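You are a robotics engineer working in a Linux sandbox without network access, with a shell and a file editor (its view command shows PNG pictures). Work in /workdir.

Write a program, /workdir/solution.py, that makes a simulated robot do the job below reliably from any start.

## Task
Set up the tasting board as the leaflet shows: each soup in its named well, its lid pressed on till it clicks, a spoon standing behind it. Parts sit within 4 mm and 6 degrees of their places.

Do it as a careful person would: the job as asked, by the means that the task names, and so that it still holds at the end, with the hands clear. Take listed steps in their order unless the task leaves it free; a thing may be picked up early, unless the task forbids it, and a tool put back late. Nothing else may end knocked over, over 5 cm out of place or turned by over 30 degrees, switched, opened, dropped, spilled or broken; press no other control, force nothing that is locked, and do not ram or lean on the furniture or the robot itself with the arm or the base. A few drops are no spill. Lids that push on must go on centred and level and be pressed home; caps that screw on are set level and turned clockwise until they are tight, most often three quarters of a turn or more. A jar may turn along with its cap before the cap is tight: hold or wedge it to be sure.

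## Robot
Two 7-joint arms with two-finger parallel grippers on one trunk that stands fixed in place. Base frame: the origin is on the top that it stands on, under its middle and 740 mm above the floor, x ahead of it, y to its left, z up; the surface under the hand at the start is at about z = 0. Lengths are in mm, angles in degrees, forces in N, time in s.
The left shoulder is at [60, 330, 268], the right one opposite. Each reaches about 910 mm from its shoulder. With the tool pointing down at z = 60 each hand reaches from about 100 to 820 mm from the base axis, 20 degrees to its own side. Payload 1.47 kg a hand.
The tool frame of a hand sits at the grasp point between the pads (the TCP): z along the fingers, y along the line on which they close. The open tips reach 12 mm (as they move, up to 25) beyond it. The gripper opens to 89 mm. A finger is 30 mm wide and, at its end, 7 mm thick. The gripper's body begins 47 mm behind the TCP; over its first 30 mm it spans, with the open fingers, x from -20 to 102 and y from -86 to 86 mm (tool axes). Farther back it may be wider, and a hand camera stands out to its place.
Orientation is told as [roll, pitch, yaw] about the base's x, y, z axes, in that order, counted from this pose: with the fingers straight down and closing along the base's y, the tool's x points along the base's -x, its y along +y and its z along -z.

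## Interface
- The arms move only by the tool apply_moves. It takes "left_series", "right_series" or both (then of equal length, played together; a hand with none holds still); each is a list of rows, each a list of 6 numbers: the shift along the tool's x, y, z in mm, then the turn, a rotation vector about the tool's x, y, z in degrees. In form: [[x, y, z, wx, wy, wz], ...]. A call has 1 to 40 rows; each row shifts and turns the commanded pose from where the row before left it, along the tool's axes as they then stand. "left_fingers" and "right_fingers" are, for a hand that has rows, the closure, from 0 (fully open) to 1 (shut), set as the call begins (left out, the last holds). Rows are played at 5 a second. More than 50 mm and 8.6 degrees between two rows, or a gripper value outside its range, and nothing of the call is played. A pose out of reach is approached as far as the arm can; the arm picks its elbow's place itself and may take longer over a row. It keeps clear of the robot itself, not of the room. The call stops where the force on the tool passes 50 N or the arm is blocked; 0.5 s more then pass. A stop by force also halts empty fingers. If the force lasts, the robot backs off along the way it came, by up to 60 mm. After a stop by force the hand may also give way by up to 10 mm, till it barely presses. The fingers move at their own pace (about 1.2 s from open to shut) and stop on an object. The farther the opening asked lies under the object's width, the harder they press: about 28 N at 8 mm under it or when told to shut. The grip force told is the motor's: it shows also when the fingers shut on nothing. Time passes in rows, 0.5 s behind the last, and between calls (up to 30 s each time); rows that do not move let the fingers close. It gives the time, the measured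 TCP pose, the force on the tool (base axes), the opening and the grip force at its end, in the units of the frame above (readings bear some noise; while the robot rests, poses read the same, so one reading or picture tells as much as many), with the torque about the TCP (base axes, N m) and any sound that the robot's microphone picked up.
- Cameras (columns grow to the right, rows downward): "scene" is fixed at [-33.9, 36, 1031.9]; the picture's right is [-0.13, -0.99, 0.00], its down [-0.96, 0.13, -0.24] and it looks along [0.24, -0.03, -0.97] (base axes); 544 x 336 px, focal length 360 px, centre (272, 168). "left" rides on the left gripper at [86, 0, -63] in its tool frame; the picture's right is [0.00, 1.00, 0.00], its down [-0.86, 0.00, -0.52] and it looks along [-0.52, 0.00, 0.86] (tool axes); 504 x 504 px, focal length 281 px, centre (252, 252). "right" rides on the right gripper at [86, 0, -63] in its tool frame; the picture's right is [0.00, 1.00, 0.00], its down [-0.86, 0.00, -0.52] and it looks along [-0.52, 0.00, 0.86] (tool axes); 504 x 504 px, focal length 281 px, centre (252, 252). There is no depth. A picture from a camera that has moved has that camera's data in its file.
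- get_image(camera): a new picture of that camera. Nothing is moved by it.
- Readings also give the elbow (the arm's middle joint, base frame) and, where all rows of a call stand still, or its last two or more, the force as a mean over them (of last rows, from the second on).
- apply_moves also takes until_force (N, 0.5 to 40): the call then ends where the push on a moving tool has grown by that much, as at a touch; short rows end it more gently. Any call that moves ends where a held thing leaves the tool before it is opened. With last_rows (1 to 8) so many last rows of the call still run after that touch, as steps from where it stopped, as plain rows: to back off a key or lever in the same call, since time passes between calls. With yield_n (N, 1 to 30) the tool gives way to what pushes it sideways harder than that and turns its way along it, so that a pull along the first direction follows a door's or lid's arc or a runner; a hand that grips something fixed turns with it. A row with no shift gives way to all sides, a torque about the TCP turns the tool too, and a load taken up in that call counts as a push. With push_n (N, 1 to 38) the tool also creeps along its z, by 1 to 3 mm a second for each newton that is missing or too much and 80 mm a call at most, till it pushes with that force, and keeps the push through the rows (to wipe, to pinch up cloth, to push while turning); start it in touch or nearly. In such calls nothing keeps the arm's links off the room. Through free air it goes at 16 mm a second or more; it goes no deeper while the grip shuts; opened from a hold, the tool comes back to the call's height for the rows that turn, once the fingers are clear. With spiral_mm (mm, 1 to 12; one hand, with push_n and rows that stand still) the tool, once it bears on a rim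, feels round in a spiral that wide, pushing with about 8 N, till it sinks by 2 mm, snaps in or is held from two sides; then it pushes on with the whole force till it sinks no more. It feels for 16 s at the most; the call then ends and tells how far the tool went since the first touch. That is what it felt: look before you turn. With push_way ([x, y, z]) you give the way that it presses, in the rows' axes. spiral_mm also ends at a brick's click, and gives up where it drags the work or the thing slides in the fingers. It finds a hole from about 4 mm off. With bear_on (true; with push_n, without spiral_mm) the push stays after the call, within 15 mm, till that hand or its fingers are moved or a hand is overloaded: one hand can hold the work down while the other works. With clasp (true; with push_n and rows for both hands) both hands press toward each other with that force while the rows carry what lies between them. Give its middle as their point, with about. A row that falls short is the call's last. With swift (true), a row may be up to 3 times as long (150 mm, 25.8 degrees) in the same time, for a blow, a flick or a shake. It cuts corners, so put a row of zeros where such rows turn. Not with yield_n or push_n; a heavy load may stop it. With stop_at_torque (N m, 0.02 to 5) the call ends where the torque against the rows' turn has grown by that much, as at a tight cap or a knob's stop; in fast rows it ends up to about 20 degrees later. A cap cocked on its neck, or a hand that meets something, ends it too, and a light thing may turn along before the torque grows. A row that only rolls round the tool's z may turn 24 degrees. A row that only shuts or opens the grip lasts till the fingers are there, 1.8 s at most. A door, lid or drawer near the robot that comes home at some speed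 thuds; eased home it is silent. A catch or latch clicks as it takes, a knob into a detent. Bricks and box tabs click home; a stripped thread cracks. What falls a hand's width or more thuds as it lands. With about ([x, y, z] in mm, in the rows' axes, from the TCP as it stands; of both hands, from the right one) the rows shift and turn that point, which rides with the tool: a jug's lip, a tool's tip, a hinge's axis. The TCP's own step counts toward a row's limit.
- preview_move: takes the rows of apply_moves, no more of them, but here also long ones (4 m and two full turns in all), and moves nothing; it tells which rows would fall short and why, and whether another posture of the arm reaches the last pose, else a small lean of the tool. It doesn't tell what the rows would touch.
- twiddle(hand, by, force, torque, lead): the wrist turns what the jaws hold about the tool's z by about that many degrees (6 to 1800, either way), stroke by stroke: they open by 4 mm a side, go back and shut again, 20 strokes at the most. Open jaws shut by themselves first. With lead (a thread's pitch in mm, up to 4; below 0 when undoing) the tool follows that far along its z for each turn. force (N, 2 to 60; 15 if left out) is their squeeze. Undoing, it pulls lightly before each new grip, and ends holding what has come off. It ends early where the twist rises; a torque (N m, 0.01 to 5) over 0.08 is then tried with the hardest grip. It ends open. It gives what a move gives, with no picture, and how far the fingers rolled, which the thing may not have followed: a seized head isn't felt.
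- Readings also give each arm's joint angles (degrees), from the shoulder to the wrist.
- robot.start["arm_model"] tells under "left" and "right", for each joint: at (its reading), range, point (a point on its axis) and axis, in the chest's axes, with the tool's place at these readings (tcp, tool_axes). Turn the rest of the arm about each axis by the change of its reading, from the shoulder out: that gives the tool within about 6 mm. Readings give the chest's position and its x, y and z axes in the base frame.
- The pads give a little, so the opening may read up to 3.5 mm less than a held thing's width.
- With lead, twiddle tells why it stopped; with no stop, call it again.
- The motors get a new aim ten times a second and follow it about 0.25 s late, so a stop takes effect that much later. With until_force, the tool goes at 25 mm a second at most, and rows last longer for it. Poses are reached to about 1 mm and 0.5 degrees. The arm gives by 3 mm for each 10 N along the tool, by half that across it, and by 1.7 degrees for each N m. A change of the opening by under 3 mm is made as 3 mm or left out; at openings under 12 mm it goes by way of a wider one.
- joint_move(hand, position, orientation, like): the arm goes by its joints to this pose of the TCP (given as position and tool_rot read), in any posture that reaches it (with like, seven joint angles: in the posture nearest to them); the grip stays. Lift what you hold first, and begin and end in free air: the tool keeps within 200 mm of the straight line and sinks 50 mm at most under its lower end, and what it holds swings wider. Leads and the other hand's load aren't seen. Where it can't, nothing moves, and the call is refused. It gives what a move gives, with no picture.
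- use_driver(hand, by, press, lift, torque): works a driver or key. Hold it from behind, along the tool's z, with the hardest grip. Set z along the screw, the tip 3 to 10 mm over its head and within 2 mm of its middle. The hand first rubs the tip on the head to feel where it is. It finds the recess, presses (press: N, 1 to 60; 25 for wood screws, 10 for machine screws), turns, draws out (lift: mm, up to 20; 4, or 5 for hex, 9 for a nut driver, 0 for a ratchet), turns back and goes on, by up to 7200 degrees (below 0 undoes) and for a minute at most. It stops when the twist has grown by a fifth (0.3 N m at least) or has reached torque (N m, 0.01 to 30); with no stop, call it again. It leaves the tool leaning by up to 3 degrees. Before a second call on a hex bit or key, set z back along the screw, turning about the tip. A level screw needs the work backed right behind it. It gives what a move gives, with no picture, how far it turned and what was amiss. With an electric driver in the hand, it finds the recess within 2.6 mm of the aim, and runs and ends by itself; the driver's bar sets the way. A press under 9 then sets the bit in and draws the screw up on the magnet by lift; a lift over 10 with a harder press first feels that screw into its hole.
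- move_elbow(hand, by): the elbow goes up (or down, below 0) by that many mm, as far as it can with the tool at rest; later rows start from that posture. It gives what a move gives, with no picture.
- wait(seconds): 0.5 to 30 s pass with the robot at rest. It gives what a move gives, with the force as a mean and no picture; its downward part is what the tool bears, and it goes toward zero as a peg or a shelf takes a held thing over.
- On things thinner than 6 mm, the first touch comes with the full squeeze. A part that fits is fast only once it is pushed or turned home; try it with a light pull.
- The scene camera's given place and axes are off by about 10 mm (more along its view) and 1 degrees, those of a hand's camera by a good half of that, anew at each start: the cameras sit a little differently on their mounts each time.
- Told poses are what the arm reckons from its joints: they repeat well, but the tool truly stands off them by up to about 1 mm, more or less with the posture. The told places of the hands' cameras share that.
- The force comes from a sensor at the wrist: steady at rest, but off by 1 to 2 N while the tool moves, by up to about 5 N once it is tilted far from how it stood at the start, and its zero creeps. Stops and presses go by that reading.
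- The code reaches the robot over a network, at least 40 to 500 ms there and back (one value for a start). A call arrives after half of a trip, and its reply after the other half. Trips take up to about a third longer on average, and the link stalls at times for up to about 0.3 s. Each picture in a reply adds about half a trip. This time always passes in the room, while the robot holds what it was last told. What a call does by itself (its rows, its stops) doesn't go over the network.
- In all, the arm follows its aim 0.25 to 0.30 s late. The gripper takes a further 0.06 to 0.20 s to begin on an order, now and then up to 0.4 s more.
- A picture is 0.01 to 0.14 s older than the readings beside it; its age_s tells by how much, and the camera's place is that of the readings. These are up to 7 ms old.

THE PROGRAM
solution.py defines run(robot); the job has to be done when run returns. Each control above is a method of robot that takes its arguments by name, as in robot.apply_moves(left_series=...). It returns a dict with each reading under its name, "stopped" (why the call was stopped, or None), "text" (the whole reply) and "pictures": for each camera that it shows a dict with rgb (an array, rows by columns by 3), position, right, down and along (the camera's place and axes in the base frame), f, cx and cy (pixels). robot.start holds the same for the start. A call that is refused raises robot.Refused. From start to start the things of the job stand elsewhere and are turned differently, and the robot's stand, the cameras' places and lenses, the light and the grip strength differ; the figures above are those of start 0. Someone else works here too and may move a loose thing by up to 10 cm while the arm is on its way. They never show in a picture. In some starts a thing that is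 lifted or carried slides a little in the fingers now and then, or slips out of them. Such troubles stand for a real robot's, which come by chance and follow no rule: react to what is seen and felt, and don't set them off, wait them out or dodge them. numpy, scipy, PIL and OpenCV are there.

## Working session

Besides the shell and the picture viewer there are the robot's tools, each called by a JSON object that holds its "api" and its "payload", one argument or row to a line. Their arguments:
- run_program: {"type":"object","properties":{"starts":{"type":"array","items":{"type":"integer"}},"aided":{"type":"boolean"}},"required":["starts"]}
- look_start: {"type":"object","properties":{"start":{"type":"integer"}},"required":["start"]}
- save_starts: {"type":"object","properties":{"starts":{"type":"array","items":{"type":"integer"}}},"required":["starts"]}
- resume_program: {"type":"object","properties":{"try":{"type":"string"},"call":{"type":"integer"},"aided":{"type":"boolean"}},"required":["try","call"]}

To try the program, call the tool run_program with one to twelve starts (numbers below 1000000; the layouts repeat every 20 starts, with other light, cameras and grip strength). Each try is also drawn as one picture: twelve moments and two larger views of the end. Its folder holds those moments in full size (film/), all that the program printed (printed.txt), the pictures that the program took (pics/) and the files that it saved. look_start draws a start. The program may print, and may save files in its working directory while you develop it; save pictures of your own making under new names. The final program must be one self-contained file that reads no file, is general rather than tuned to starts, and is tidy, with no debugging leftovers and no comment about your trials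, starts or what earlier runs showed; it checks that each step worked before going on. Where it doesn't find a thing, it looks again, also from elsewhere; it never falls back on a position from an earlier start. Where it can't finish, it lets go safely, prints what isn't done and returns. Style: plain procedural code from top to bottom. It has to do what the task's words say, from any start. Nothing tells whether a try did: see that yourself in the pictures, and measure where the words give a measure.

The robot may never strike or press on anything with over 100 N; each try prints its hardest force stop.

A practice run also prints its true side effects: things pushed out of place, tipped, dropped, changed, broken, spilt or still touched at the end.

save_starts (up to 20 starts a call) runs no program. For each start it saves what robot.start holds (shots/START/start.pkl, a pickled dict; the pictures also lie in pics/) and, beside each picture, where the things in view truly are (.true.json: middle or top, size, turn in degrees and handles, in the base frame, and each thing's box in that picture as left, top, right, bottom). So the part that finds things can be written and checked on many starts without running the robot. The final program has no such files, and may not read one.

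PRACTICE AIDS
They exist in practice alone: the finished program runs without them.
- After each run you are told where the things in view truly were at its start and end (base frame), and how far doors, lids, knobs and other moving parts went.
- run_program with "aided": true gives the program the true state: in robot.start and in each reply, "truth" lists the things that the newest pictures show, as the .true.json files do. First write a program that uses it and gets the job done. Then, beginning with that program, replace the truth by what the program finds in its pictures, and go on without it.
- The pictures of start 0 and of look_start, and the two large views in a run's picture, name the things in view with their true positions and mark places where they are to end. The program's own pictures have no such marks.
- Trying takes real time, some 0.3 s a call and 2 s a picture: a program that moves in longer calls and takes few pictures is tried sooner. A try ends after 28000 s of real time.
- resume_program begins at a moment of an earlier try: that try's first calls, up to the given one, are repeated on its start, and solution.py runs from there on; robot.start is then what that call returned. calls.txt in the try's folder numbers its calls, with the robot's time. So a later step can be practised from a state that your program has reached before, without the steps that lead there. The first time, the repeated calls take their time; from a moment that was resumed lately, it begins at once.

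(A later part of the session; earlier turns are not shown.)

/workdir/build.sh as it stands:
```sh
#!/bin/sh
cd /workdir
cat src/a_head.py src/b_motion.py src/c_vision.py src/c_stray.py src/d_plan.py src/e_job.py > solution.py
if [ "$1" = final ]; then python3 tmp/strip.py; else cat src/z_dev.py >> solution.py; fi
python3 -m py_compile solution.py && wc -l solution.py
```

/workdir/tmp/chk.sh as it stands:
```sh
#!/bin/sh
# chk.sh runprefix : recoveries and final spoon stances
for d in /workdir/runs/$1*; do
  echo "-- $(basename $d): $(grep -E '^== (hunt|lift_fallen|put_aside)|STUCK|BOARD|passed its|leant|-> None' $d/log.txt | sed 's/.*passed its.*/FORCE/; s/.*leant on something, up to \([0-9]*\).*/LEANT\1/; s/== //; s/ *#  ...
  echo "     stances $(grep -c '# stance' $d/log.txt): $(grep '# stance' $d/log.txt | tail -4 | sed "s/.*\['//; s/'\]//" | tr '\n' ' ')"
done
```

```bash
cd /workdir && sh tmp/chk.sh 072; grep -h "'push_n': 38" runs/072*/log.txt | sed 's/ q \[[^]]*\]//' | cut -c1-170; ./build.sh final; python3 tmp/unused.py; awk 'length>130' solution.py | cut -c1-160; diff final_v11.py solution.py | grep -c '^[<>]'; md5sum solution.py
```

```text
-- 072_start106: hunt spoon 40;BOARD;hunt spoon -40;BOARD;lift_fallen spoon -40;put_aside right;hunt spoon -40;BOARD;lift_fallen spoon -40;
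     stances 22: T0 Y2[-1.0, 1.0] T0 Y-1[-1.0, 0.0] T0 Y-1[-2.0, 0.0] T0 Y-2[-2.0, 0.0] 
-- 072_start108: unseen-cup;hunt spoon 40;BOARD;hunt spoon -40;BOARD;put_aside right;hunt spoon -40;BOARD;lift_fallen spoon -40;
     stances 21: T0 Y0[-1.0, 0.0] T0 Y-1[-1.0, 0.0] T0 Y1[0.0, 0.0] T0 Y0[0.0, 0.0] 
-- 072_start140: hunt cup -120;BOARD;hunt lid -120;BOARD;hunt spoon 40;BOARD;hunt spoon -40;BOARD;lift_fallen spoon -40;put_aside right;hunt spoon -40;BOARD;lift_fallen spoon -40;
     stances 16: T0 Y0[0.0, 0.0] T0 Y1[-1.0, 0.0] T0 Y0[0.0, 0.0] T1 Y-1[-1.0, 1.0] 
124 r apply {'push_n': 38} [418.3, 213.7, 89.5] [0.3, -0.4, -90.1] F [-8.8, -17.5, 37.4] w 0.0 t 179.3 ['heard: snap']
127 r apply {'push_n': 38} [419.8, 213.4, 90.4] [0.6, -0.2, -75.2] F [-7.8, -17.8, 37.9] w 0.0 t 200.8 ['heard: snap']
243 l apply {'push_n': 38} [320.2, 111.0, 90.1] [-0.1, -0.2, 75.0] F [-9.9, 9.2, 38.3] w 0.0 t 490.9 ['heard: snap']
1573 solution.py
search unused locals {'score'}
undefined set()
longest 130 0
131
48548c7734cf4db024549c1e44c8da86  solution.py
```

```bash
cd /workdir && grep -B5 -m1 '== hunt cup -120' runs/072_start140/log.txt | cut -c1-260; echo; grep -B5 -m1 '== hunt lid -120' runs/072_start140/log.txt | cut -c1-260; echo; grep 'choose_grip' runs/072_start140/log.txt | head -11 | cut -c1-200; echo; grep -B14 -m1 '== put_aside' runs/072_start108/log.txt | cut -c1-200
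```

```text
== deliver left cup -120
92 l apply  [146.1, 238.7, 75.0] [0.2, -31.8, 179.8] F [0.4, -0.4, 1.2] w 50.4 q [-13, -38, 43, 171, 34, 77, -3] t 147.9 
93 l apply  [318.1, -129.4, 90.9] [-0.3, -31.9, 90.4] F [-0.5, -0.1, -1.5] w 46.0 q [37, 55, 48, 73, -42, 101, -3] t 155.0 ['stopped in row 30 (left hand): the held thing left the tool; the commanded pose is now the measured one']
94 l apply {'left_fingers': 0.21} [318.1, -129.4, 91.0] [-0.3, -31.9, 90.4] F [-0.6, 0.0, -1.4] w 70.0 q [37, 55, 48, 73, -42, 101, -3] t 156.5 
95 l apply  [318.1, -128.7, 180.2] [0.1, -31.9, 90.2] F [-0.7, 0.2, -1.6] w 70.0 q [39, 49, 49, 66, -39, 111, -7] t 158.2 
== hunt cup -120

== deliver right lid -120
310 r apply  [168.3, -236.5, 67.4] [-0.1, -18.0, -135.1] F [-2.2, -1.3, 0.1] w 36.4 q [20, -41, 29, 176, 20, 62, -18] t 611.3 
311 r apply  [197.5, -169.6, 67.0] [-0.2, -18.3, -124.6] F [-2.7, -1.3, 0.3] w 28.4 q [17, -22, 36, 163, 14, 54, -16] t 612.8 ['stopped in row 5 (right hand): the held thing left the tool; the commanded pose is now the measured one']
312 r apply {'right_fingers': 0.41} [197.5, -169.8, 66.9] [-0.2, -18.2, -124.6] F [-2.6, -1.2, 0.4] w 52.4 q [17, -22, 36, 164, 14, 54, -16] t 614.3 
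313 r apply  [197.1, -169.5, 181.1] [0.0, -18.2, -124.6] F [-2.2, -1.2, 0.1] w 52.4 q [20, -38, 28, 153, 12, 80, -20] t 616.3 
== hunt lid -120

   # choose_grip cup -> ('left', array([445. , 287.7,  44.2,   0. ,   0. ]), array([445. , 287.7,  45.2,   0. , 180. ]), array([317.3, 111.9,  54.2,   0. , 180. ])) cpu 0.29
   # choose_grip cup -> ('left', array([229. , 331.7,  44.2,   0. ,   0. ]), array([229. , 331.7,  45.2, -24. , 135. ]), array([317.3,  31.9,  54.2, -24. , 105. ])) cpu 0.23
   # choose_grip cup -> ('left', array([130. ,  71.7,  44.2,   0. ,   0. ]), array([130. ,  71.7,  45.2,   0. , 195. ]), array([317.3, -48.1,  54.2,   0. , 120. ])) cpu 0.31
   # choose_grip cup -> ('left', array([147. , 237.7,  44.2,   0. ,   0. ]), array([147. , 237.7,  45.2, -32. , 180. ]), array([ 317.3, -128.1,   54.2,  -32. ,   90. ])) cpu 0.19
   # choose_grip lid -> ('left', array([ 264.9, -225.3,    7.4,    0. ,    0. ]), array([ 264.9, -225.3,   32.4,    0. ,   75. ]), array([317.3, 111.9,  81.6,   0. ,  75. ])) cpu 0.86
   # choose_grip lid -> ('right', array([ 300.7, -375.1,    7.4,    0. ,    0. ]), array([ 299.5, -375.8,   33.7,   -6. , -330. ]), array([ 317.3,   30.4,   82.9,   -6. , -270. ])) cpu 1.0
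   # choose_grip lid -> ('right', array([ 214.8, -354.7,    7.4,    0. ,    0. ]), array([ 218.6, -352.5,   35.6,  -18. , -150. ]), array([ 318.5,  -43.9,   84.8,  -18. , -105. ])) cpu 0.88
   # choose_grip lid -> ('right', array([ 162.6, -240.5,    7.4,    0. ,    0. ]), array([ 165.6, -237.5,   35.6,  -18. , -135. ]), array([ 318.5, -123.9,   84.8,  -18. , -105. ])) cpu 0.43
   # choose_grip lid -> ('right', array([ 189.5, -204.8,    7.6,    0. ,   41.6]), array([ 190.6, -200.6,   35.8,  -18. , -105. ]), array([ 318.5, -123.9,   84.8,  -18. , -105. ])) cpu 0.22
   # choose_grip spoon -> ('right', array([ 404.3, -266. ,    6. ,    0. ,   -6.1]), array([ 404.3, -266. ,   79. ,    0. ,  -96.1]), array([367.3, 111.9,  82. ,   0. , -90. ])) cpu 0.29
   # choose_grip spoon -> ('right', array([ 400.5, -310.8,    6. ,    0. ,   -6.1]), array([ 400.5, -310.8,   79. ,    0. ,  -96.1]), array([367.3,  31.9,  82. ,   0. , -90. ])) cpu 0.2

339 r PIC spoon d[5.3, 13.0, -45.5] z[22.0, 113.0] yaw-115.0 tilt0
   # sight spoon -40 -> [ 618.5 -181.4    6.1    0.   -24.6] cpu 0.01
340 r apply {'until_force': 4} [618.6, -181.9, 88.9] [0.3, 0.3, 65.9] F [0.2, -0.8, -0.1] w 30.0 q [30, 31, -18, 100, 12, 51, 122] t 602.1 
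341 r apply {'until_force': 4} [618.6, -181.2, 77.6] [0.3, 0.3, 65.9] F [-0.1, -0.4, -0.1] w 30.0 q [30, 32, -18, 100, 12, 50, 121] t 603.4 
342 r apply {'right_fingers': 1.0} [618.6, -180.9, 78.9] [0.3, -0.2, 65.9] F [0.4, -0.4, 0.3] w 5.9 q [30, 32, -17, 100, 12, 50, 121] t 605.1 
== deliver right spoon -40
344 r apply  [619.0, -181.1, 117.5] [0.3, -0.2, 65.9] F [-0.1, 0.2, 0.0] w 5.9 q [30, 28, -18, 99, 11, 55, 122] t 607.7 
345 r apply  [466.0, 51.3, 118.3] [0.2, -0.1, 90.0] F [-0.2, -0.4, -0.3] w 5.9 q [49, 24, -7, 105, 4, 52, 131] t 612.8 
346 r PIC spoon d[0.0, 12.7, -11.3] z[61.0, 153.0] yaw-91.0 tilt0
   # mark [ 1.4 -0.7  0.   0.   0. ] 1.0
== set_spoon right
347 r apply  [458.7, 50.4, 116.3] [0.2, -0.1, 90.0] F [-0.2, 0.1, -0.4] w 5.9 q [50, 23, -7, 106, 4, 51, 131] t 614.0 
348 r apply {'until_force': 2.5} [459.8, 52.0, 96.3] [0.2, -0.1, 90.0] F [-0.2, -0.3, -0.1] w 5.9 q [50, 25, -7, 107, 4, 49, 131] t 615.7 
349 r apply {'until_force': 2.5} [459.2, 51.4, 85.7] [0.3, -0.1, 90.0] F [-0.2, -0.2, 0.0] w 5.9 q [50, 26, -6, 108, 4, 47, 131] t 617.6 
== put_aside right
```

```bash
cd /workdir && cp solution.py final_v12.py && rm -rf src_v12 && cp -r src src_v12 && diff final_v11.py solution.py | head -220
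```

```text
169,171c169,171
<     way, CRAMPED if the elbow would swing far or a joint near its end. An arm that would meet the
<     trunk or a joint's end swings its elbow out instead. For the left one that is to the wall, so
<     for it to be cramped is RISKY."""
---
>     way, CRAMPED if the elbow would swing far, the shoulder spin or a joint near its end. An arm that
>     would meet the trunk or a joint's end swings its elbow out instead. For the left one that is to
>     the wall, so for it to be cramped is RISKY."""
178c178
<         leftmost = max(points[3, 1] + 90 * abs(axes[3, 1]), forearm[1] + 40, *points[4:, 1])
---
>         leftmost = max(points[3, 1] + 90 * abs(axes[3, 1]), forearm[1] + 40, points[4:, 1].max() + 20)
184,185d183
<         cramped = abs(axes[3, 2]) > 0.72 or joints[3] > 174 or np.abs(joints[[0, 2, 4]]).max() > 150
<         worst = max(worst, (RISKY if hand == "left" else CRAMPED) * cramped, BENT_BACK * (joints[5] < 0))
187c185,188
<         joints += np.degrees(np.linalg.lstsq(np.vstack([np.cross(axes, place - points).T, 300 * axes.T]), error, rcond=1e-3)[0])
---
>         step = np.degrees(np.linalg.lstsq(np.vstack([np.cross(axes, place - points).T, 300 * axes.T]), error, rcond=1e-3)[0])
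>         cramped = abs(axes[3, 2]) > 0.72 or abs(step[0]) > 15 or joints[3] > 174 or np.abs(joints[[0, 2, 4]]).max() > 150
>         worst = max(worst, (RISKY if hand == "left" else CRAMPED) * cramped, BENT_BACK * (joints[5] < 0))
>         joints += step
567a569,572
> def nearest_in_block(spot):
>     return min(BLOCK_YS, key=lambda y: gap(in_block(y), spot))
> 
> 
572a578,584
> def over_block(poses, margin=0):
>     if world["block"] is None:
>         return np.zeros(poses.shape[:-1], bool)
>     local = np.abs((poses[..., :3] - world["block"][:3]) @ turned(world["block"]))
>     return (local[..., 0] < 22 + margin) & (local[..., 1] < 85 + margin)
> 
> 
669,678c681,689
<     """How high these points are over the table, the board or what sits in its wells, all taken
<     to be wider by the margin."""
<     local = (points - world["board"][:3]) @ turned(world["board"])
<     ground = BOARD_TOP * over_board(points, margin)
<     for y in WELL_YS:
<         off = np.hypot(local[..., 0], local[..., 1] - y)
<         ground[off < 20.7 - margin] = 9
<         for kind, top in (("cup", 53), ("lid", 63)):
<             if (kind, y) in world["done"]:
<                 ground[off < KINDS[kind]["radius"] + margin] = top
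---
>     """How high these points are over the table, the block, the board or what sits in its wells,
>     all taken to be wider by the margin."""
>     ground = np.maximum(BOARD_TOP * over_board(points, margin), BLOCK_TOP * over_block(points, margin))
>     discs = [(on_board(x, y, 9), radius - margin) for x, radius in ((0, 20.7), (HOLE_X, 3.6)) for y in WELL_YS]
>     discs += [(in_block(y), 3.6 - margin) for y in BLOCK_YS if world["block"] is not None]
>     discs += [(on_board(0, y, top), KINDS[kind]["radius"] + margin)
>               for kind, top in (("cup", 53), ("lid", 63)) for y in WELL_YS if (kind, y) in world["done"]]
>     for (x, y, z, _, _), radius in discs:
>         ground[np.hypot(points[..., 0] - x, points[..., 1] - y) < radius] = z
721,723c732,734
<     likeness[(middles - world["leaflet"][:3]) @ turned(world["leaflet"])[:, 0] > 10] = 0
<     if world["block"] is not None:
<         likeness[np.abs((middles - world["block"][:3]) @ turned(world["block"]) / [22, 85, 99]).max(axis=1) < 1] = 0
---
>     behind, beside, _ = ((middles - world["leaflet"][:3]) @ turned(world["leaflet"])).T
>     likeness[(behind > 10) & (np.abs(beside) < 230)] = 0
>     likeness[over_block(middles) & (kind != "spoon")] = 0
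736c747
<             found.append((pose, score))
---
>             found.append((pose, score + 0.15 * (kind == "spoon" and pose[3] < 14)))   # a standing spoon shows less of itself
1026,1028c1037,1042
<     """Pictures of a spot from all round it, one after another."""
<     middle = world["middle"]
<     over = np.array([np.clip(spot[0], 230, middle[0] + 70), np.clip(spot[1] - middle[1], -400, 400) + middle[1], height, 0, 0])
---
>     """Pictures of a spot from all round it, one after another. The hand keeps before the leaflet or beside it."""
>     (x, y), leaflet = world["middle"], world["leaflet"][1]
>     aside = np.clip(spot[1], y - 400, y + 400)
>     before = np.clip(spot[0], 230, x + 70), aside
>     beside = np.clip(spot[0], 230, x + 190), leaflet + np.copysign(max(abs(aside - leaflet), 345), aside - leaflet)
>     over = np.r_[min(before, beside, key=lambda place: gap(place, spot)), height, 0, 0]
1078a1093,1094
>     else:
>         world["spoons"].append(nearest_in_block(spot))
1095c1111
<         place = min(BLOCK_YS, key=lambda place: gap(in_block(place), spot))
---
>         place = nearest_in_block(spot)
1152a1169,1173
> def sag(hand, kind):
>     """The extra room that a spoon needs when it has slid down till the pads hold the thin rim of its bowl."""
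>     return 22.0 * (kind == "spoon" and readings[hand + "_gripper_width"] < 5)
> 
> 
1155,1156c1176,1177
<     for _ in range(3):
<         here = aim[hand][0]
---
>     for _ in range(4):
>         here, room = aim[hand][0], sag(hand, kind)
1162c1183,1185
<         if not (move(robot, hand, way[:1], 12) or move(robot, hand, way[1:] if len(way) > 1 else way)) or not holds(hand, kind):
---
>         way = raised(np.array(way), room)
>         again = move(robot, hand, way[:1], 12) or sag(hand, kind) > room or move(robot, hand, way[1:] if len(way) > 1 else way)
>         if not again or not holds(hand, kind):
1233,1239d1255
< def lid_on(robot, hand, flange):
<     """Looks from above: the lid's pose if it lies centred on its cup, else None."""
<     rise(robot, hand, flange[2] + 60)
<     lid, share = best_fit(look(robot, hand), "lid", flange, NEARBY, (3, 3, 3, 0, 0))
<     return lid if share > 0.55 and gap(lid, flange) < 2.5 and lid[2] < flange[2] + 3.5 else None
< 
< 
1241,1242c1257,1258
<     """Lets go of the lid, sees that it is centred, and presses on its flange till it clicks. One that
<     takes the full force silently and stays centred was home already."""
---
>     """Lets go of the lid, sees that it lies centred on its cup, and presses on its top with shut
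>     fingers, harder and harder. Tells whether it has clicked."""
1244,1245c1260,1262
<     lid = lid_on(robot, hand, flange)
<     if lid is None:
---
>     rise(robot, hand, flange[2] + 60)
>     lid, share = best_fit(look(robot, hand), "lid", flange, NEARBY, (3, 3, 3, 0, 0))
>     if share < 0.55 or gap(lid, flange) > 2.5 or lid[2] > flange[2] + 3.5:
1247,1253c1264,1267
<     upright = np.r_[0, aim[hand][0][4]]
<     if abs(aim[hand][0][3]) > 1:
<         move(robot, hand, [np.r_[raised(lid, 60)[:3], upright]], 20)
<         lid = best_fit(look(robot, hand), "lid", lid, NEARBY, (3, 3, 3, 0, 0))[0]
<     over = np.r_[lid[:3], upright]
<     move(robot, hand, [raised(over, 42)], 10)
<     lower(robot, hand, raised(over, 18), 4)
---
>     over = np.r_[lid[:3], 0, aim[hand][0][4]]
>     move(robot, hand, [raised(over, 60)], 20, width=0)
>     move(robot, hand, [raised(over, 50)], 10)
>     lower(robot, hand, raised(over, 28), 4)
1256,1260c1270,1272
<         move(robot, hand, [touch], rest=5, push_n=force)
<         clicked = any("snap" in sound or "click" in sound for sound in sounds)
<         if clicked:
<             break
<     rise(robot, hand, touch[2] + 30, 15)
---
>         if not clicked():
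>             move(robot, hand, [touch], rest=5, push_n=force)
>     rise(robot, hand, flange[2] + 60, 15)
1262,1265c1274,1278
<     if clicked:
<         return True
<     set_fingers(robot, hand, 60)
<     return lid_on(robot, hand, lid) is not None
---
>     return clicked()
> 
> 
> def clicked():
>     return any("snap" in sound or "click" in sound for sound in sounds)
1274c1287
<         move(robot, hand, [raised(rest, 22)], 10)
---
>         move(robot, hand, [raised(rest, 22 + sag(hand, "spoon"))], 10)
1376c1389
<     outward. Notes it if it stands upright; else gives its pose."""
---
>     outward. Notes it if it stands ready to be fetched; else gives its pose."""
1404c1417
<     if kind == "spoon" or thing[3] > 14:
---
>     if thing[3] > 14 or kind == "spoon" and not over_block(thing):
1472d1484
<     sounds.clear()
1481a1494
>     sounds.clear()
```

{"api": "run_program", "payload": {
  "starts": [141,142,143,144,145,146,147,148,149,150,151,152]
}}

```text
start 141: the program ran to its end; ended at 623 s after 374 calls; force stops 1, the hardest at 50 N; side effects: none; picture: runs/073_start141/film.png
truly, at the start (base frame, mm): tomato soup sample middle [275.0, 66.0, 23.0], turned -79.0 degrees; split pea soup sample middle [253.0, 165.0, 23.0], turned 76.0 degrees; corn soup sample middle [534.0, 266.0, 23.0], turned -172.0 degrees; black bean soup sample middle [389.0, 441.0, 23.0], turned 91.0 degrees; tasting spoon middle [483.0, -247.0, 52.0], turned -89.0 degrees; tasting spoon middle [484.0, -291.0, 52.0], turned -89.0 degrees; tasting spoon middle [485.0, -335.0, 52.0], turned -89.0 degrees; tasting spoon middle [485.0, -379.0, 52.0], turned -89.0 degrees; dome lid middle [191.0, -149.0, 9.0], turned 54.0 degrees; dome lid middle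 [242.0, -271.0, 9.0], turned 144.0 degrees; dome lid middle [359.0, -233.0, 9.0], turned -65.0 degrees; dome lid middle [387.0, -367.0, 9.0], turned 106.0 degrees; spoon block middle [484.0, -313.0, 11.0], turned -89.0 degrees; tasting board middle [419.0, -8.0, 12.0], turned -90.0 degrees; leaflet middle [637.0, -26.0, 133.0], turned -91.0 degrees; spoon carton middle [733.0, -308.0, 58.0], turned -88.0 degrees
truly, at the end (base frame, mm): tomato soup sample middle [418.0, 113.0, 32.0], turned -79.0 degrees; split pea soup sample middle [419.0, 33.0, 32.0], turned 76.0 degrees; corn soup sample middle [419.0, -47.0, 32.0], turned -171.0 degrees; black bean soup sample middle [419.0, -127.0, 32.0], turned 89.0 degrees; tasting spoon middle [468.0, 113.0, 55.0], turned -88.0 degrees; tasting spoon middle [468.0, 32.0, 55.0], turned -90.0 degrees; tasting spoon middle [468.0, -48.0, 55.0], turned -90.0 degrees; tasting spoon middle [469.0, -128.0, 55.0], turned -90.0 degrees; dome lid middle [419.0, 33.0, 57.0], turned 55.0 degrees; dome lid middle [419.0, -127.0, 57.0], turned 172.0 degrees; dome lid middle [418.0, 113.0, 57.0], turned -65.0 degrees; dome lid middle [419.0, -47.0, 57.0], turned 106.0 degrees; tasting board middle [419.0, -7.0, 12.0], turned -90.0 degrees; leaflet middle [637.0, -26.0, 133.0], turned -91.0 degrees; spoon block middle [484.0, -313.0, 11.0], turned -89.0 degrees

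start 142: the program ran to its end; ended at 1033 s after 580 calls; force stops 0; side effects: none; picture: runs/073_start142/film.png
truly, at the start (base frame, mm): tomato soup sample middle [380.0, 260.0, 23.0], turned 103.0 degrees; split pea soup sample middle [150.0, 219.0, 23.0], turned -96.0 degrees; corn soup sample middle [191.0, 363.0, 23.0], turned -23.0 degrees; black bean soup sample middle [257.0, 242.0, 23.0], turned -71.0 degrees; tasting spoon middle [452.0, -209.0, 52.0], turned -67.0 degrees; tasting spoon middle [469.0, -249.0, 52.0], turned -67.0 degrees; tasting spoon middle [486.0, -290.0, 52.0], turned -67.0 degrees; tasting spoon middle [503.0, -331.0, 52.0], turned -67.0 degrees; dome lid middle [197.0, -110.0, 9.0], turned -84.0 degrees; dome lid middle [262.0, -264.0, 9.0], turned 62.0 degrees; dome lid middle [356.0, -210.0, 9.0], turned 69.0 degrees; dome lid middle [370.0, -342.0, 9.0], turned 62.0 degrees; leaflet middle [618.0, 52.0, 133.0], turned -92.0 degrees; tasting board middle [369.0, 42.0, 12.0], turned -90.0 degrees; spoon block middle [477.0, -270.0, 11.0], turned -67.0 degrees; napkin carton middle [683.0, 342.0, 58.0], turned -92.0 degrees
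truly, at the end (base frame, mm): tomato soup sample middle [368.0, 163.0, 32.0], turned 102.0 degrees; split pea soup sample middle [368.0, 83.0, 32.0], turned -101.0 degrees; corn soup sample middle [368.0, 3.0, 32.0], turned -91.0 degrees; black bean soup sample middle [369.0, -77.0, 32.0], turned -69.0 degrees; tasting spoon middle [418.0, 162.0, 55.0], turned -90.0 degrees; tasting spoon middle [418.0, 82.0, 55.0], turned -90.0 degrees; tasting spoon middle [419.0, 3.0, 55.0], turned -89.0 degrees; tasting spoon middle [418.0, -79.0, 55.0], turned -90.0 degrees; dome lid middle [368.0, 163.0, 57.0], turned -82.0 degrees; dome lid middle [369.0, -77.0, 57.0], turned 94.0 degrees; dome lid middle [368.0, 3.0, 57.0], turned 24.0 degrees; dome lid middle [368.0, 83.0, 57.0], turned 62.0 degrees; tasting board middle [369.0, 42.0, 12.0], turned -90.0 degrees; leaflet middle [618.0, 52.0, 133.0], turned -92.0 degrees; napkin carton middle [677.0, 462.0, 58.0], turned -92.0 degrees; napkin carton middle [677.0, 402.0, 58.0], turned -88.0 degrees

start 143: the program ran to its end; ended at 774 s after 417 calls; force stops 0; side effects: none; picture: runs/073_start143/film.png
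truly, at the start (base frame, mm): tomato soup sample middle [228.0, 227.0, 23.0], turned -166.0 degrees; split pea soup sample middle [287.0, 447.0, 23.0], turned 64.0 degrees; corn soup sample middle [116.0, 27.0, 23.0], turned -105.0 degrees; black bean soup sample middle [403.0, 298.0, 23.0], turned 107.0 degrees; tasting spoon middle [393.0, -218.0, 52.0], turned -84.0 degrees; tasting spoon middle [397.0, -262.0, 52.0], turned -84.0 degrees; tasting spoon middle [402.0, -305.0, 52.0], turned -84.0 degrees; tasting spoon middle [406.0, -349.0, 52.0], turned -84.0 degrees; dome lid middle [144.0, -143.0, 9.0], turned 76.0 degrees; dome lid middle [109.0, -225.0, 9.0], turned 81.0 degrees; dome lid middle [289.0, -231.0, 9.0], turned 83.0 degrees; dome lid middle [269.0, -349.0, 9.0], turned 65.0 degrees; leaflet middle [582.0, -6.0, 133.0], turned -89.0 degrees; spoon block middle [399.0, -283.0, 11.0], turned -84.0 degrees; napkin carton middle [633.0, 292.0, 58.0], turned -92.0 degrees; tasting board middle [319.0, -8.0, 12.0], turned -90.0 degrees
truly, at the end (base frame, mm): tomato soup sample middle [318.0, 113.0, 32.0], turned -166.0 degrees; split pea soup sample middle [318.0, 33.0, 32.0], turned 64.0 degrees; corn soup sample middle [318.0, -47.0, 32.0], turned -83.0 degrees; black bean soup sample middle [319.0, -127.0, 32.0], turned 93.0 degrees; tasting spoon middle [368.0, 33.0, 55.0], turned -87.0 degrees; tasting spoon middle [369.0, -48.0, 55.0], turned -91.0 degrees; tasting spoon middle [368.0, -128.0, 55.0], turned -90.0 degrees; tasting spoon middle [368.0, 112.0, 55.0], turned -91.0 degrees; dome lid middle [318.0, 33.0, 57.0], turned 77.0 degrees; dome lid middle [319.0, -127.0, 57.0], turned 83.0 degrees; dome lid middle [318.0, 113.0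, 57.0], turned 81.0 degrees; dome lid middle [318.0, -47.0, 57.0], turned 61.0 degrees; tasting board middle [319.0, -7.0, 12.0], turned -90.0 degrees; leaflet middle [582.0, -6.0, 133.0], turned -89.0 degrees; napkin carton middle [627.0, 412.0, 58.0], turned -92.0 degrees; napkin carton middle [627.0, 352.0, 58.0], turned -88.0 degrees

start 144: the program ran to its end; ended at 561 s after 313 calls; force stops 0; side effects: none; picture: runs/073_start144/film.png
truly, at the start (base frame, mm): tomato soup sample middle [551.0, 342.0, 23.0], turned 120.0 degrees; split pea soup sample middle [381.0, 390.0, 23.0], turned -42.0 degrees; corn soup sample middle [242.0, 290.0, 23.0], turned 140.0 degrees; black bean soup sample middle [265.0, 153.0, 23.0], turned 93.0 degrees; tasting spoon middle [486.0, -220.0, 52.0], turned -85.0 degrees; tasting spoon middle [490.0, -264.0, 52.0], turned -85.0 degrees; tasting spoon middle [493.0, -308.0, 52.0], turned -85.0 degrees; tasting spoon middle [497.0, -351.0, 52.0], turned -85.0 degrees; dome lid middle [268.0, -110.0, 9.0], turned -156.0 degrees; dome lid middle [196.0, -195.0, 9.0], turned 86.0 degrees; dome lid middle [338.0, -212.0, 9.0], turned -107.0 degrees; dome lid middle [387.0, -332.0, 9.0], turned 73.0 degrees; tasting board middle [419.0, 42.0, 12.0], turned -90.0 degrees; spoon block middle [492.0, -286.0, 11.0], turned -85.0 degrees; leaflet middle [656.0, 22.0, 133.0], turned -97.0 degrees
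truly, at the end (base frame, mm): tomato soup sample middle [419.0, 163.0, 32.0], turned 120.0 degrees; split pea soup sample middle [419.0, 83.0, 32.0], turned -42.0 degrees; corn soup sample middle [419.0, 3.0, 32.0], turned 95.0 degrees; black bean soup sample middle [419.0, -77.0, 32.0], turned 93.0 degrees; tasting spoon middle [468.0, 162.0, 55.0], turned -90.0 degrees; tasting spoon middle [468.0, 83.0, 55.0], turned -90.0 degrees; tasting spoon middle [469.0, 3.0, 55.0], turned -90.0 degrees; tasting spoon middle [468.0, -77.0, 55.0], turned -90.0 degrees; dome lid middle [419.0, 83.0, 57.0], turned 173.0 degrees; dome lid middle [419.0, -77.0, 57.0], turned 83.0 degrees; dome lid middle [419.0, 163.0, 57.0], turned -107.0 degrees; dome lid middle [419.0, 3.0, 57.0], turned 74.0 degrees; tasting board middle [419.0, 43.0, 12.0], turned -90.0 degrees; leaflet middle [656.0, 22.0, 133.0], turned -97.0 degrees; spoon block middle [491.0, -286.0, 11.0], turned -85.0 degrees

start 145: the program ran to its end; ended at 549 s after 313 calls; force stops 0; side effects: none; picture: runs/073_start145/film.png
truly, at the start (base frame, mm): tomato soup sample middle [268.0, 285.0, 23.0], turned 123.0 degrees; split pea soup sample middle [447.0, 307.0, 23.0], turned 159.0 degrees; corn soup sample middle [422.0, 444.0, 23.0], turned 9.0 degrees; black bean soup sample middle [280.0, 382.0, 23.0], turned -34.0 degrees; tasting spoon middle [428.0, -200.0, 52.0], turned -84.0 degrees; tasting spoon middle [433.0, -243.0, 52.0], turned -84.0 degrees; tasting spoon middle [438.0, -287.0, 52.0], turned -84.0 degrees; tasting spoon middle [443.0, -331.0, 52.0], turned -84.0 degrees; dome lid middle [233.0, -108.0, 9.0], turned 77.0 degrees; dome lid middle [180.0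, -285.0, 9.0], turned 76.0 degrees; dome lid middle [342.0, -205.0, 9.0], turned 116.0 degrees; dome lid middle [321.0, -307.0, 9.0], turned 72.0 degrees; spoon block middle [435.0, -265.0, 11.0], turned -84.0 degrees; leaflet middle [611.0, 27.0, 133.0], turned -94.0 degrees; tasting board middle [369.0, 42.0, 12.0], turned -90.0 degrees; spoon carton middle [683.0, -258.0, 58.0], turned -88.0 degrees
truly, at the end (base frame, mm): tomato soup sample middle [369.0, 163.0, 32.0], turned -177.0 degrees; split pea soup sample middle [369.0, 83.0, 32.0], turned 160.0 degrees; corn soup sample middle [368.0, 3.0, 32.0], turned 8.0 degrees; black bean soup sample middle [369.0, -77.0, 32.0], turned -96.0 degrees; tasting spoon middle [418.0, 163.0, 55.0], turned -90.0 degrees; tasting spoon middle [418.0, 82.0, 55.0], turned -90.0 degrees; tasting spoon middle [419.0, 3.0, 55.0], turned -90.0 degrees; tasting spoon middle [416.0, -77.0, 55.0], turned -90.0 degrees; dome lid middle [369.0, 83.0, 57.0], turned 19.0 degrees; dome lid middle [369.0, -77.0, 57.0], turned 120.0 degrees; dome lid middle [368.0, 3.0, 57.0], turned 71.0 degrees; dome lid middle [369.0, 163.0, 57.0], turned 73.0 degrees; tasting board middle [369.0, 43.0, 12.0], turned -90.0 degrees; leaflet middle [611.0, 27.0, 133.0], turned -94.0 degrees; spoon block middle [435.0, -265.0, 11.0], turned -84.0 degrees; napkin carton middle [677.0, 462.0, 58.0], turned -92.0 degrees

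start 146: the program ran to its end; ended at 708 s after 427 calls; force stops 0; side effects: none; picture: runs/073_start146/film.png
truly, at the start (base frame, mm): tomato soup sample middle [446.0, 307.0, 23.0], turned -106.0 degrees; split pea soup sample middle [212.0, 187.0, 23.0], turned 127.0 degrees; corn soup sample middle [310.0, 271.0, 23.0], turned 78.0 degrees; black bean soup sample middle [523.0, 197.0, 23.0], turned -88.0 degrees; tasting spoon middle [529.0, -161.0, 52.0], turned -91.0 degrees; tasting spoon middle [529.0, -205.0, 52.0], turned -91.0 degrees; tasting spoon middle [528.0, -249.0, 52.0], turned -91.0 degrees; tasting spoon middle [527.0, -293.0, 52.0], turned -91.0 degrees; dome lid middle [244.0, -130.0, 9.0], turned 73.0 degrees; dome lid middle [188.0, -242.0, 9.0], turned -94.0 degrees; dome lid middle [393.0, -125.0, 9.0], turned 69.0 degrees; dome lid middle [365.0, -217.0, 9.0], turned 65.0 degrees; tasting board middle [419.0, 92.0, 12.0], turned -90.0 degrees; leaflet middle [674.0, 87.0, 133.0], turned -93.0 degrees; spoon block middle [528.0, -227.0, 11.0], turned -91.0 degrees; napkin carton middle [733.0, 392.0, 58.0], turned -92.0 degrees
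truly, at the end (base frame, mm): tomato soup sample middle [419.0, 213.0, 32.0], turned -105.0 degrees; split pea soup sample middle [419.0, 133.0, 32.0], turned 126.0 degrees; corn soup sample middle [419.0, 53.0, 32.0], turned 63.0 degrees; black bean soup sample middle [419.0, -27.0, 32.0], turned -165.0 degrees; tasting spoon middle [468.0, 213.0, 55.0], turned -90.0 degrees; tasting spoon middle [468.0, 132.0, 55.0], turned -90.0 degrees; tasting spoon middle [468.0, 53.0, 55.0], turned -90.0 degrees; tasting spoon middle [468.0, -27.0, 55.0], turned -88.0 degrees; dome lid middle [419.0, 213.0, 57.0], turned 73.0 degrees; dome lid middle [419.0, -27.0, 57.0], turned -51.0 degrees; dome lid middle [419.0, 53.0, 57.0], turned 68.0 degrees; dome lid middle [419.0, 133.0, 57.0], turned 65.0 degrees; tasting board middle [419.0, 93.0, 12.0], turned -90.0 degrees; leaflet middle [674.0, 87.0, 133.0], turned -93.0 degrees; spoon block middle [528.0, -227.0, 11.0], turned -91.0 degrees

start 147: the program ran to its end; ended at 568 s after 334 calls; force stops 0; side effects: none; picture: runs/073_start147/film.png
truly, at the start (base frame, mm): split pea soup sample middle [202.0, -17.0, 23.0], turned -46.0 degrees; corn soup sample middle [360.0, 258.0, 23.0], turned -37.0 degrees; black bean soup sample middle [455.0, 291.0, 23.0], turned 171.0 degrees; tasting spoon middle [504.0, -210.0, 52.0], turned -85.0 degrees; tasting spoon middle [508.0, -254.0, 52.0], turned -85.0 degrees; tasting spoon middle [512.0, -297.0, 52.0], turned -85.0 degrees; tasting spoon middle [516.0, -341.0, 52.0], turned -85.0 degrees; dome lid middle [277.0, -171.0, 9.0], turned 71.0 degrees; dome lid middle [284.0, -274.0, 9.0], turned 69.0 degrees; dome lid middle [401.0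, -270.0, 9.0], turned 87.0 degrees; dome lid middle [369.0, -376.0, 9.0], turned 159.0 degrees; spoon block middle [510.0, -275.0, 11.0], turned -85.0 degrees; tasting board middle [419.0, -8.0, 12.0], turned -90.0 degrees; leaflet middle [663.0, -24.0, 133.0], turned -92.0 degrees; spoon carton middle [733.0, -308.0, 58.0], turned -88.0 degrees; spoon carton middle [727.0, -368.0, 58.0], turned -91.0 degrees
truly, at the end (base frame, mm): tomato soup sample middle [419.0, 113.0, 32.0], turned -32.0 degrees; split pea soup sample middle [418.0, 33.0, 32.0], turned -45.0 degrees; corn soup sample middle [419.0, -47.0, 32.0], turned -38.0 degrees; black bean soup sample middle [419.0, -127.0, 32.0], turned 170.0 degrees; tasting spoon middle [468.0, 112.0, 55.0], turned -90.0 degrees; tasting spoon middle [468.0, 33.0, 55.0], turned -89.0 degrees; tasting spoon middle [468.0, -48.0, 55.0], turned -89.0 degrees; tasting spoon middle [469.0, -127.0, 55.0], turned -89.0 degrees; dome lid middle [418.0, 33.0, 57.0], turned 26.0 degrees; dome lid middle [419.0, -127.0, 57.0], turned 158.0 degrees; dome lid middle [419.0, -47.0, 57.0], turned 42.0 degrees; dome lid middle [419.0, 113.0, 57.0], turned 161.0 degrees; tasting board middle [420.0, -7.0, 12.0], turned -90.0 degrees; leaflet middle [663.0, -24.0, 133.0], turned -92.0 degrees; spoon block middle [510.0, -275.0, 11.0], turned -85.0 degrees

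start 148: the program ran to its end; ended at 544 s after 311 calls; force stops 0; side effects: none; picture: runs/073_start148/film.png
truly, at the start (base frame, mm): tomato soup sample middle [219.0, 148.0, 23.0], turned -96.0 degrees; split pea soup sample middle [279.0, 486.0, 23.0], turned 144.0 degrees; corn soup sample middle [357.0, 335.0, 23.0], turned -116.0 degrees; black bean soup sample middle [195.0, 238.0, 23.0], turned -28.0 degrees; tasting spoon middle [636.0, -140.0, 52.0], turned -115.0 degrees; tasting spoon middle [618.0, -180.0, 52.0], turned -115.0 degrees; tasting spoon middle [600.0, -220.0, 52.0], turned -115.0 degrees; tasting spoon middle [582.0, -260.0, 52.0], turned -115.0 degrees; dome lid middle [195.0, -90.0, 9.0], turned 74.0 degrees; dome lid middle [196.0, -174.0, 9.0], turned 78.0 degrees; dome lid middle [432.0, -131.0, 9.0], turned 126.0 degrees; dome lid middle [324.0, -257.0, 9.0], turned 12.0 degrees; spoon block middle [609.0, -200.0, 11.0], turned -115.0 degrees; tasting board middle [419.0, 92.0, 12.0], turned -90.0 degrees; spoon carton middle [733.0, -208.0, 58.0], turned -88.0 degrees; leaflet middle [616.0, 133.0, 133.0], turned -89.0 degrees
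truly, at the end (base frame, mm): tomato soup sample middle [419.0, 213.0, 32.0], turned -51.0 degrees; split pea soup sample middle [419.0, 133.0, 32.0], turned 145.0 degrees; corn soup sample middle [418.0, 53.0, 32.0], turned -116.0 degrees; black bean soup sample middle [418.0, -27.0, 32.0], turned -27.0 degrees; tasting spoon middle [468.0, -27.0, 55.0], turned -90.0 degrees; tasting spoon middle [469.0, 52.0, 55.0], turned -90.0 degrees; tasting spoon middle [469.0, 133.0, 55.0], turned -90.0 degrees; tasting spoon middle [468.0, 213.0, 55.0], turned -90.0 degrees; dome lid middle [419.0, 213.0, 57.0], turned 76.0 degrees; dome lid middle [418.0, -27.0, 57.0], turned 122.0 degrees; dome lid middle [418.0, 53.0, 57.0], turned 127.0 degrees; dome lid middle [419.0, 133.0, 57.0], turned 12.0 degrees; tasting board middle [419.0, 93.0, 12.0], turned -90.0 degrees; leaflet middle [616.0, 133.0, 133.0], turned -89.0 degrees; spoon block middle [609.0, -200.0, 11.0], turned -115.0 degrees

start 149: the program ran to its end; ended at 455 s after 325 calls; force stops 0; side effects: none; picture: runs/073_start149/film.png
truly, at the start (base frame, mm): tomato soup sample middle [250.0, 74.0, 23.0], turned 83.0 degrees; split pea soup sample middle [501.0, 487.0, 23.0], turned 153.0 degrees; corn soup sample middle [217.0, 337.0, 23.0], turned -101.0 degrees; black bean soup sample middle [372.0, 348.0, 23.0], turned -134.0 degrees; tasting spoon middle [501.0, -119.0, 52.0], turned -100.0 degrees; tasting spoon middle [493.0, -163.0, 52.0], turned -100.0 degrees; tasting spoon middle [485.0, -206.0, 52.0], turned -100.0 degrees; tasting spoon middle [477.0, -249.0, 52.0], turned -100.0 degrees; dome lid middle [233.0, -72.0, 9.0], turned 118.0 degrees; dome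 lid middle [269.0, -194.0, 9.0], turned 92.0 degrees; dome lid middle [378.0, -144.0, 9.0], turned 97.0 degrees; dome lid middle [369.0, -272.0, 9.0], turned 75.0 degrees; spoon block middle [489.0, -184.0, 11.0], turned -100.0 degrees; tasting board middle [419.0, 92.0, 12.0], turned -90.0 degrees; spoon carton middle [733.0, -208.0, 58.0], turned -88.0 degrees; leaflet middle [645.0, 105.0, 133.0], turned -91.0 degrees
truly, at the end (base frame, mm): tomato soup sample middle [418.0, 213.0, 32.0], turned 98.0 degrees; split pea soup sample middle [418.0, 133.0, 32.0], turned 153.0 degrees; corn soup sample middle [418.0, 53.0, 32.0], turned -115.0 degrees; black bean soup sample middle [418.0, -27.0, 32.0], turned -134.0 degrees; tasting spoon middle [468.0, 212.0, 55.0], turned -89.0 degrees; tasting spoon middle [468.0, 132.0, 55.0], turned -89.0 degrees; tasting spoon middle [469.0, 52.0, 55.0], turned -87.0 degrees; tasting spoon middle [468.0, -27.0, 55.0], turned -89.0 degrees; dome lid middle [418.0, 213.0, 57.0], turned 118.0 degrees; dome lid middle [418.0, 133.0, 57.0], turned 92.0 degrees; dome lid middle [418.0, 53.0, 57.0], turned 98.0 degrees; dome lid middle [418.0, -27.0, 57.0], turned 30.0 degrees; tasting board middle [419.0, 93.0, 12.0], turned -90.0 degrees; leaflet middle [645.0, 105.0, 133.0], turned -91.0 degrees; spoon block middle [489.0, -184.0, 11.0], turned -100.0 degrees

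start 150: the program ran to its end; ended at 1172 s after 659 calls; force stops 0; side effects: none; picture: runs/073_start150/film.png
truly, at the start (base frame, mm): split pea soup sample middle [366.0, 377.0, 23.0], turned 85.0 degrees; corn soup sample middle [130.0, 207.0, 23.0], turned -89.0 degrees; tasting spoon middle [492.0, -234.0, 52.0], turned -80.0 degrees; tasting spoon middle [499.0, -277.0, 52.0], turned -80.0 degrees; tasting spoon middle [506.0, -321.0, 52.0], turned -80.0 degrees; tasting spoon middle [514.0, -364.0, 52.0], turned -80.0 degrees; dome lid middle [238.0, -239.0, 9.0], turned 112.0 degrees; dome lid middle [169.0, -329.0, 9.0], turned 103.0 degrees; dome lid middle [392.0, -260.0, 9.0], turned 77.0 degrees; dome lid middle [303.0, -373.0, 9.0], turned 58.0 degrees; leaflet middle [600.0, 21.0, 133.0], turned -88.0 degrees; spoon block middle [503.0, -299.0, 11.0], turned -80.0 degrees; tasting board middle [369.0, -8.0, 12.0], turned -90.0 degrees; spoon carton middle [677.0, -368.0, 58.0], turned -91.0 degrees; spoon carton middle [683.0, -308.0, 58.0], turned -88.0 degrees; spoon carton middle [677.0, -428.0, 58.0], turned -89.0 degrees
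truly, at the end (base frame, mm): tomato soup sample middle [369.0, 113.0, 32.0], turned 44.0 degrees; split pea soup sample middle [369.0, 33.0, 32.0], turned 84.0 degrees; corn soup sample middle [368.0, -47.0, 32.0], turned -89.0 degrees; black bean soup sample middle [368.0, -127.0, 32.0], turned -100.0 degrees; tasting spoon middle [418.0, -127.0, 55.0], turned -90.0 degrees; tasting spoon middle [418.0, -47.0, 55.0], turned -90.0 degrees; tasting spoon middle [418.0, 30.0, 55.0], turned -88.0 degrees; tasting spoon middle [419.0, 113.0, 55.0], turned -90.0 degrees; dome lid middle [368.0, -47.0, 57.0], turned 140.0 degrees; dome lid middle [368.0, -127.0, 57.0], turned 162.0 degrees; dome lid middle [369.0, 33.0, 57.0], turned 94.0 degrees; dome lid middle [369.0, 113.0, 57.0], turned 58.0 degrees; tasting board middle [369.0, -7.0, 12.0], turned -90.0 degrees; leaflet middle [600.0, 21.0, 133.0], turned -88.0 degrees; spoon block middle [503.0, -299.0, 11.0], turned -80.0 degrees; napkin carton middle [677.0, 412.0, 58.0], turned -92.0 degrees

start 151: the program ran to its end; ended at 621 s after 339 calls; force stops 0; side effects: none; picture: runs/073_start151/film.png
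truly, at the start (base frame, mm): tomato soup sample middle [369.0, 309.0, 23.0], turned -120.0 degrees; split pea soup sample middle [438.0, 214.0, 23.0], turned 39.0 degrees; corn soup sample middle [474.0, 310.0, 23.0], turned -52.0 degrees; black bean soup sample middle [237.0, 184.0, 23.0], turned 179.0 degrees; tasting spoon middle [472.0, -263.0, 52.0], turned -53.0 degrees; tasting spoon middle [498.0, -298.0, 52.0], turned -53.0 degrees; tasting spoon middle [525.0, -333.0, 52.0], turned -53.0 degrees; tasting spoon middle [551.0, -368.0, 52.0], turned -53.0 degrees; dome lid middle [244.0, -178.0, 9.0], turned 54.0 degrees; dome lid middle [204.0, -327.0, 9.0], turned 74.0 degrees; dome lid middle [343.0, -233.0, 9.0], turned -150.0 degrees; dome lid middle [360.0, -351.0, 9.0], turned 76.0 degrees; leaflet middle [607.0, 20.0, 133.0], turned -93.0 degrees; tasting board middle [419.0, -8.0, 12.0], turned -90.0 degrees; spoon block middle [511.0, -316.0, 11.0], turned -53.0 degrees; napkin carton middle [733.0, 292.0, 58.0], turned -92.0 degrees
truly, at the end (base frame, mm): tomato soup sample middle [419.0, 113.0, 32.0], turned -120.0 degrees; split pea soup sample middle [419.0, 33.0, 32.0], turned 39.0 degrees; corn soup sample middle [419.0, -47.0, 32.0], turned -53.0 degrees; black bean soup sample middle [419.0, -127.0, 32.0], turned -180.0 degrees; tasting spoon middle [468.0, 112.0, 55.0], turned -92.0 degrees; tasting spoon middle [467.0, 31.0, 55.0], turned -90.0 degrees; tasting spoon middle [468.0, -47.0, 55.0], turned -89.0 degrees; tasting spoon middle [468.0, -127.0, 55.0], turned -90.0 degrees; dome lid middle [419.0, 113.0, 57.0], turned 54.0 degrees; dome lid middle [419.0, -127.0, 57.0], turned -179.0 degrees; dome lid middle [419.0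, -47.0, 57.0], turned -151.0 degrees; dome lid middle [419.0, 33.0, 57.0], turned 76.0 degrees; leaflet middle [607.0, 20.0, 133.0], turned -93.0 degrees; tasting board middle [420.0, -7.0, 12.0], turned -90.0 degrees; spoon block middle [511.0, -316.0, 11.0], turned -53.0 degrees

start 152: the program ran to its end; ended at 612 s after 362 calls; force stops 0; side effects: none; picture: runs/073_start152/film.png
truly, at the start (base frame, mm): tomato soup sample middle [132.0, 205.0, 23.0], turned -31.0 degrees; split pea soup sample middle [299.0, 397.0, 23.0], turned 158.0 degrees; corn soup sample middle [254.0, 312.0, 23.0], turned -38.0 degrees; black bean soup sample middle [258.0, 87.0, 23.0], turned 11.0 degrees; tasting spoon middle [450.0, -155.0, 52.0], turned -74.0 degrees; tasting spoon middle [462.0, -197.0, 52.0], turned -74.0 degrees; tasting spoon middle [474.0, -239.0, 52.0], turned -74.0 degrees; tasting spoon middle [486.0, -282.0, 52.0], turned -74.0 degrees; dome lid middle [142.0, -123.0, 9.0], turned 61.0 degrees; dome lid middle [209.0, -260.0, 9.0], turned 48.0 degrees; dome lid middle [367.0, -137.0, 9.0], turned 78.0 degrees; dome lid middle [344.0, -235.0, 9.0], turned 78.0 degrees; leaflet middle [562.0, 127.0, 133.0], turned -85.0 degrees; tasting board middle [369.0, 92.0, 12.0], turned -90.0 degrees; spoon block middle [468.0, -218.0, 11.0], turned -74.0 degrees; napkin carton middle [683.0, 392.0, 58.0], turned -92.0 degrees
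truly, at the end (base frame, mm): tomato soup sample middle [368.0, 213.0, 32.0], turned -151.0 degrees; split pea soup sample middle [368.0, 133.0, 32.0], turned 159.0 degrees; corn soup sample middle [368.0, 53.0, 32.0], turned -68.0 degrees; black bean soup sample middle [368.0, -27.0, 32.0], turned -49.0 degrees; tasting spoon middle [418.0, 213.0, 55.0], turned -89.0 degrees; tasting spoon middle [418.0, 135.0, 55.0], turned -89.0 degrees; tasting spoon middle [418.0, 52.0, 55.0], turned -90.0 degrees; tasting spoon middle [419.0, -28.0, 55.0], turned -90.0 degrees; dome lid middle [368.0, 133.0, 57.0], turned 61.0 degrees; dome lid middle [368.0, -27.0, 57.0], turned 47.0 degrees; dome lid middle [368.0, 53.0, 57.0], turned 33.0 degrees; dome lid middle [368.0, 213.0, 57.0], turned 79.0 degrees; tasting board middle [369.0, 93.0, 12.0], turned -90.0 degrees; leaflet middle [562.0, 127.0, 133.0], turned -85.0 degrees; napkin carton middle [677.0, 512.0, 58.0], turned -92.0 degrees; napkin carton middle [677.0, 452.0, 58.0], turned -88.0 degrees
```

```bash
cd /workdir && md5sum solution.py final_v12.py && wc -l solution.py && ls runs | grep '^073' && for s in 141 142 143 146 150 152; do echo "=== $s"; ls runs/073_start$s; cat runs/073_start$s/printed.txt | head -30; done
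```

```text
48548c7734cf4db024549c1e44c8da86  solution.py
48548c7734cf4db024549c1e44c8da86  final_v12.py
1573 solution.py
073_start141
073_start142
073_start143
073_start144
073_start145
073_start146
073_start147
073_start148
073_start149
073_start150
073_start151
073_start152
=== 141
calls.txt
film
film.png
pics
printed.txt
solution.py
=== 142
calls.txt
film
film.png
pics
printed.txt
solution.py
=== 143
calls.txt
film
film.png
pics
printed.txt
solution.py
=== 146
calls.txt
film
film.png
pics
printed.txt
solution.py
=== 150
calls.txt
film
film.png
pics
printed.txt
solution.py
=== 152
calls.txt
film
film.png
pics
printed.txt
solution.py
```

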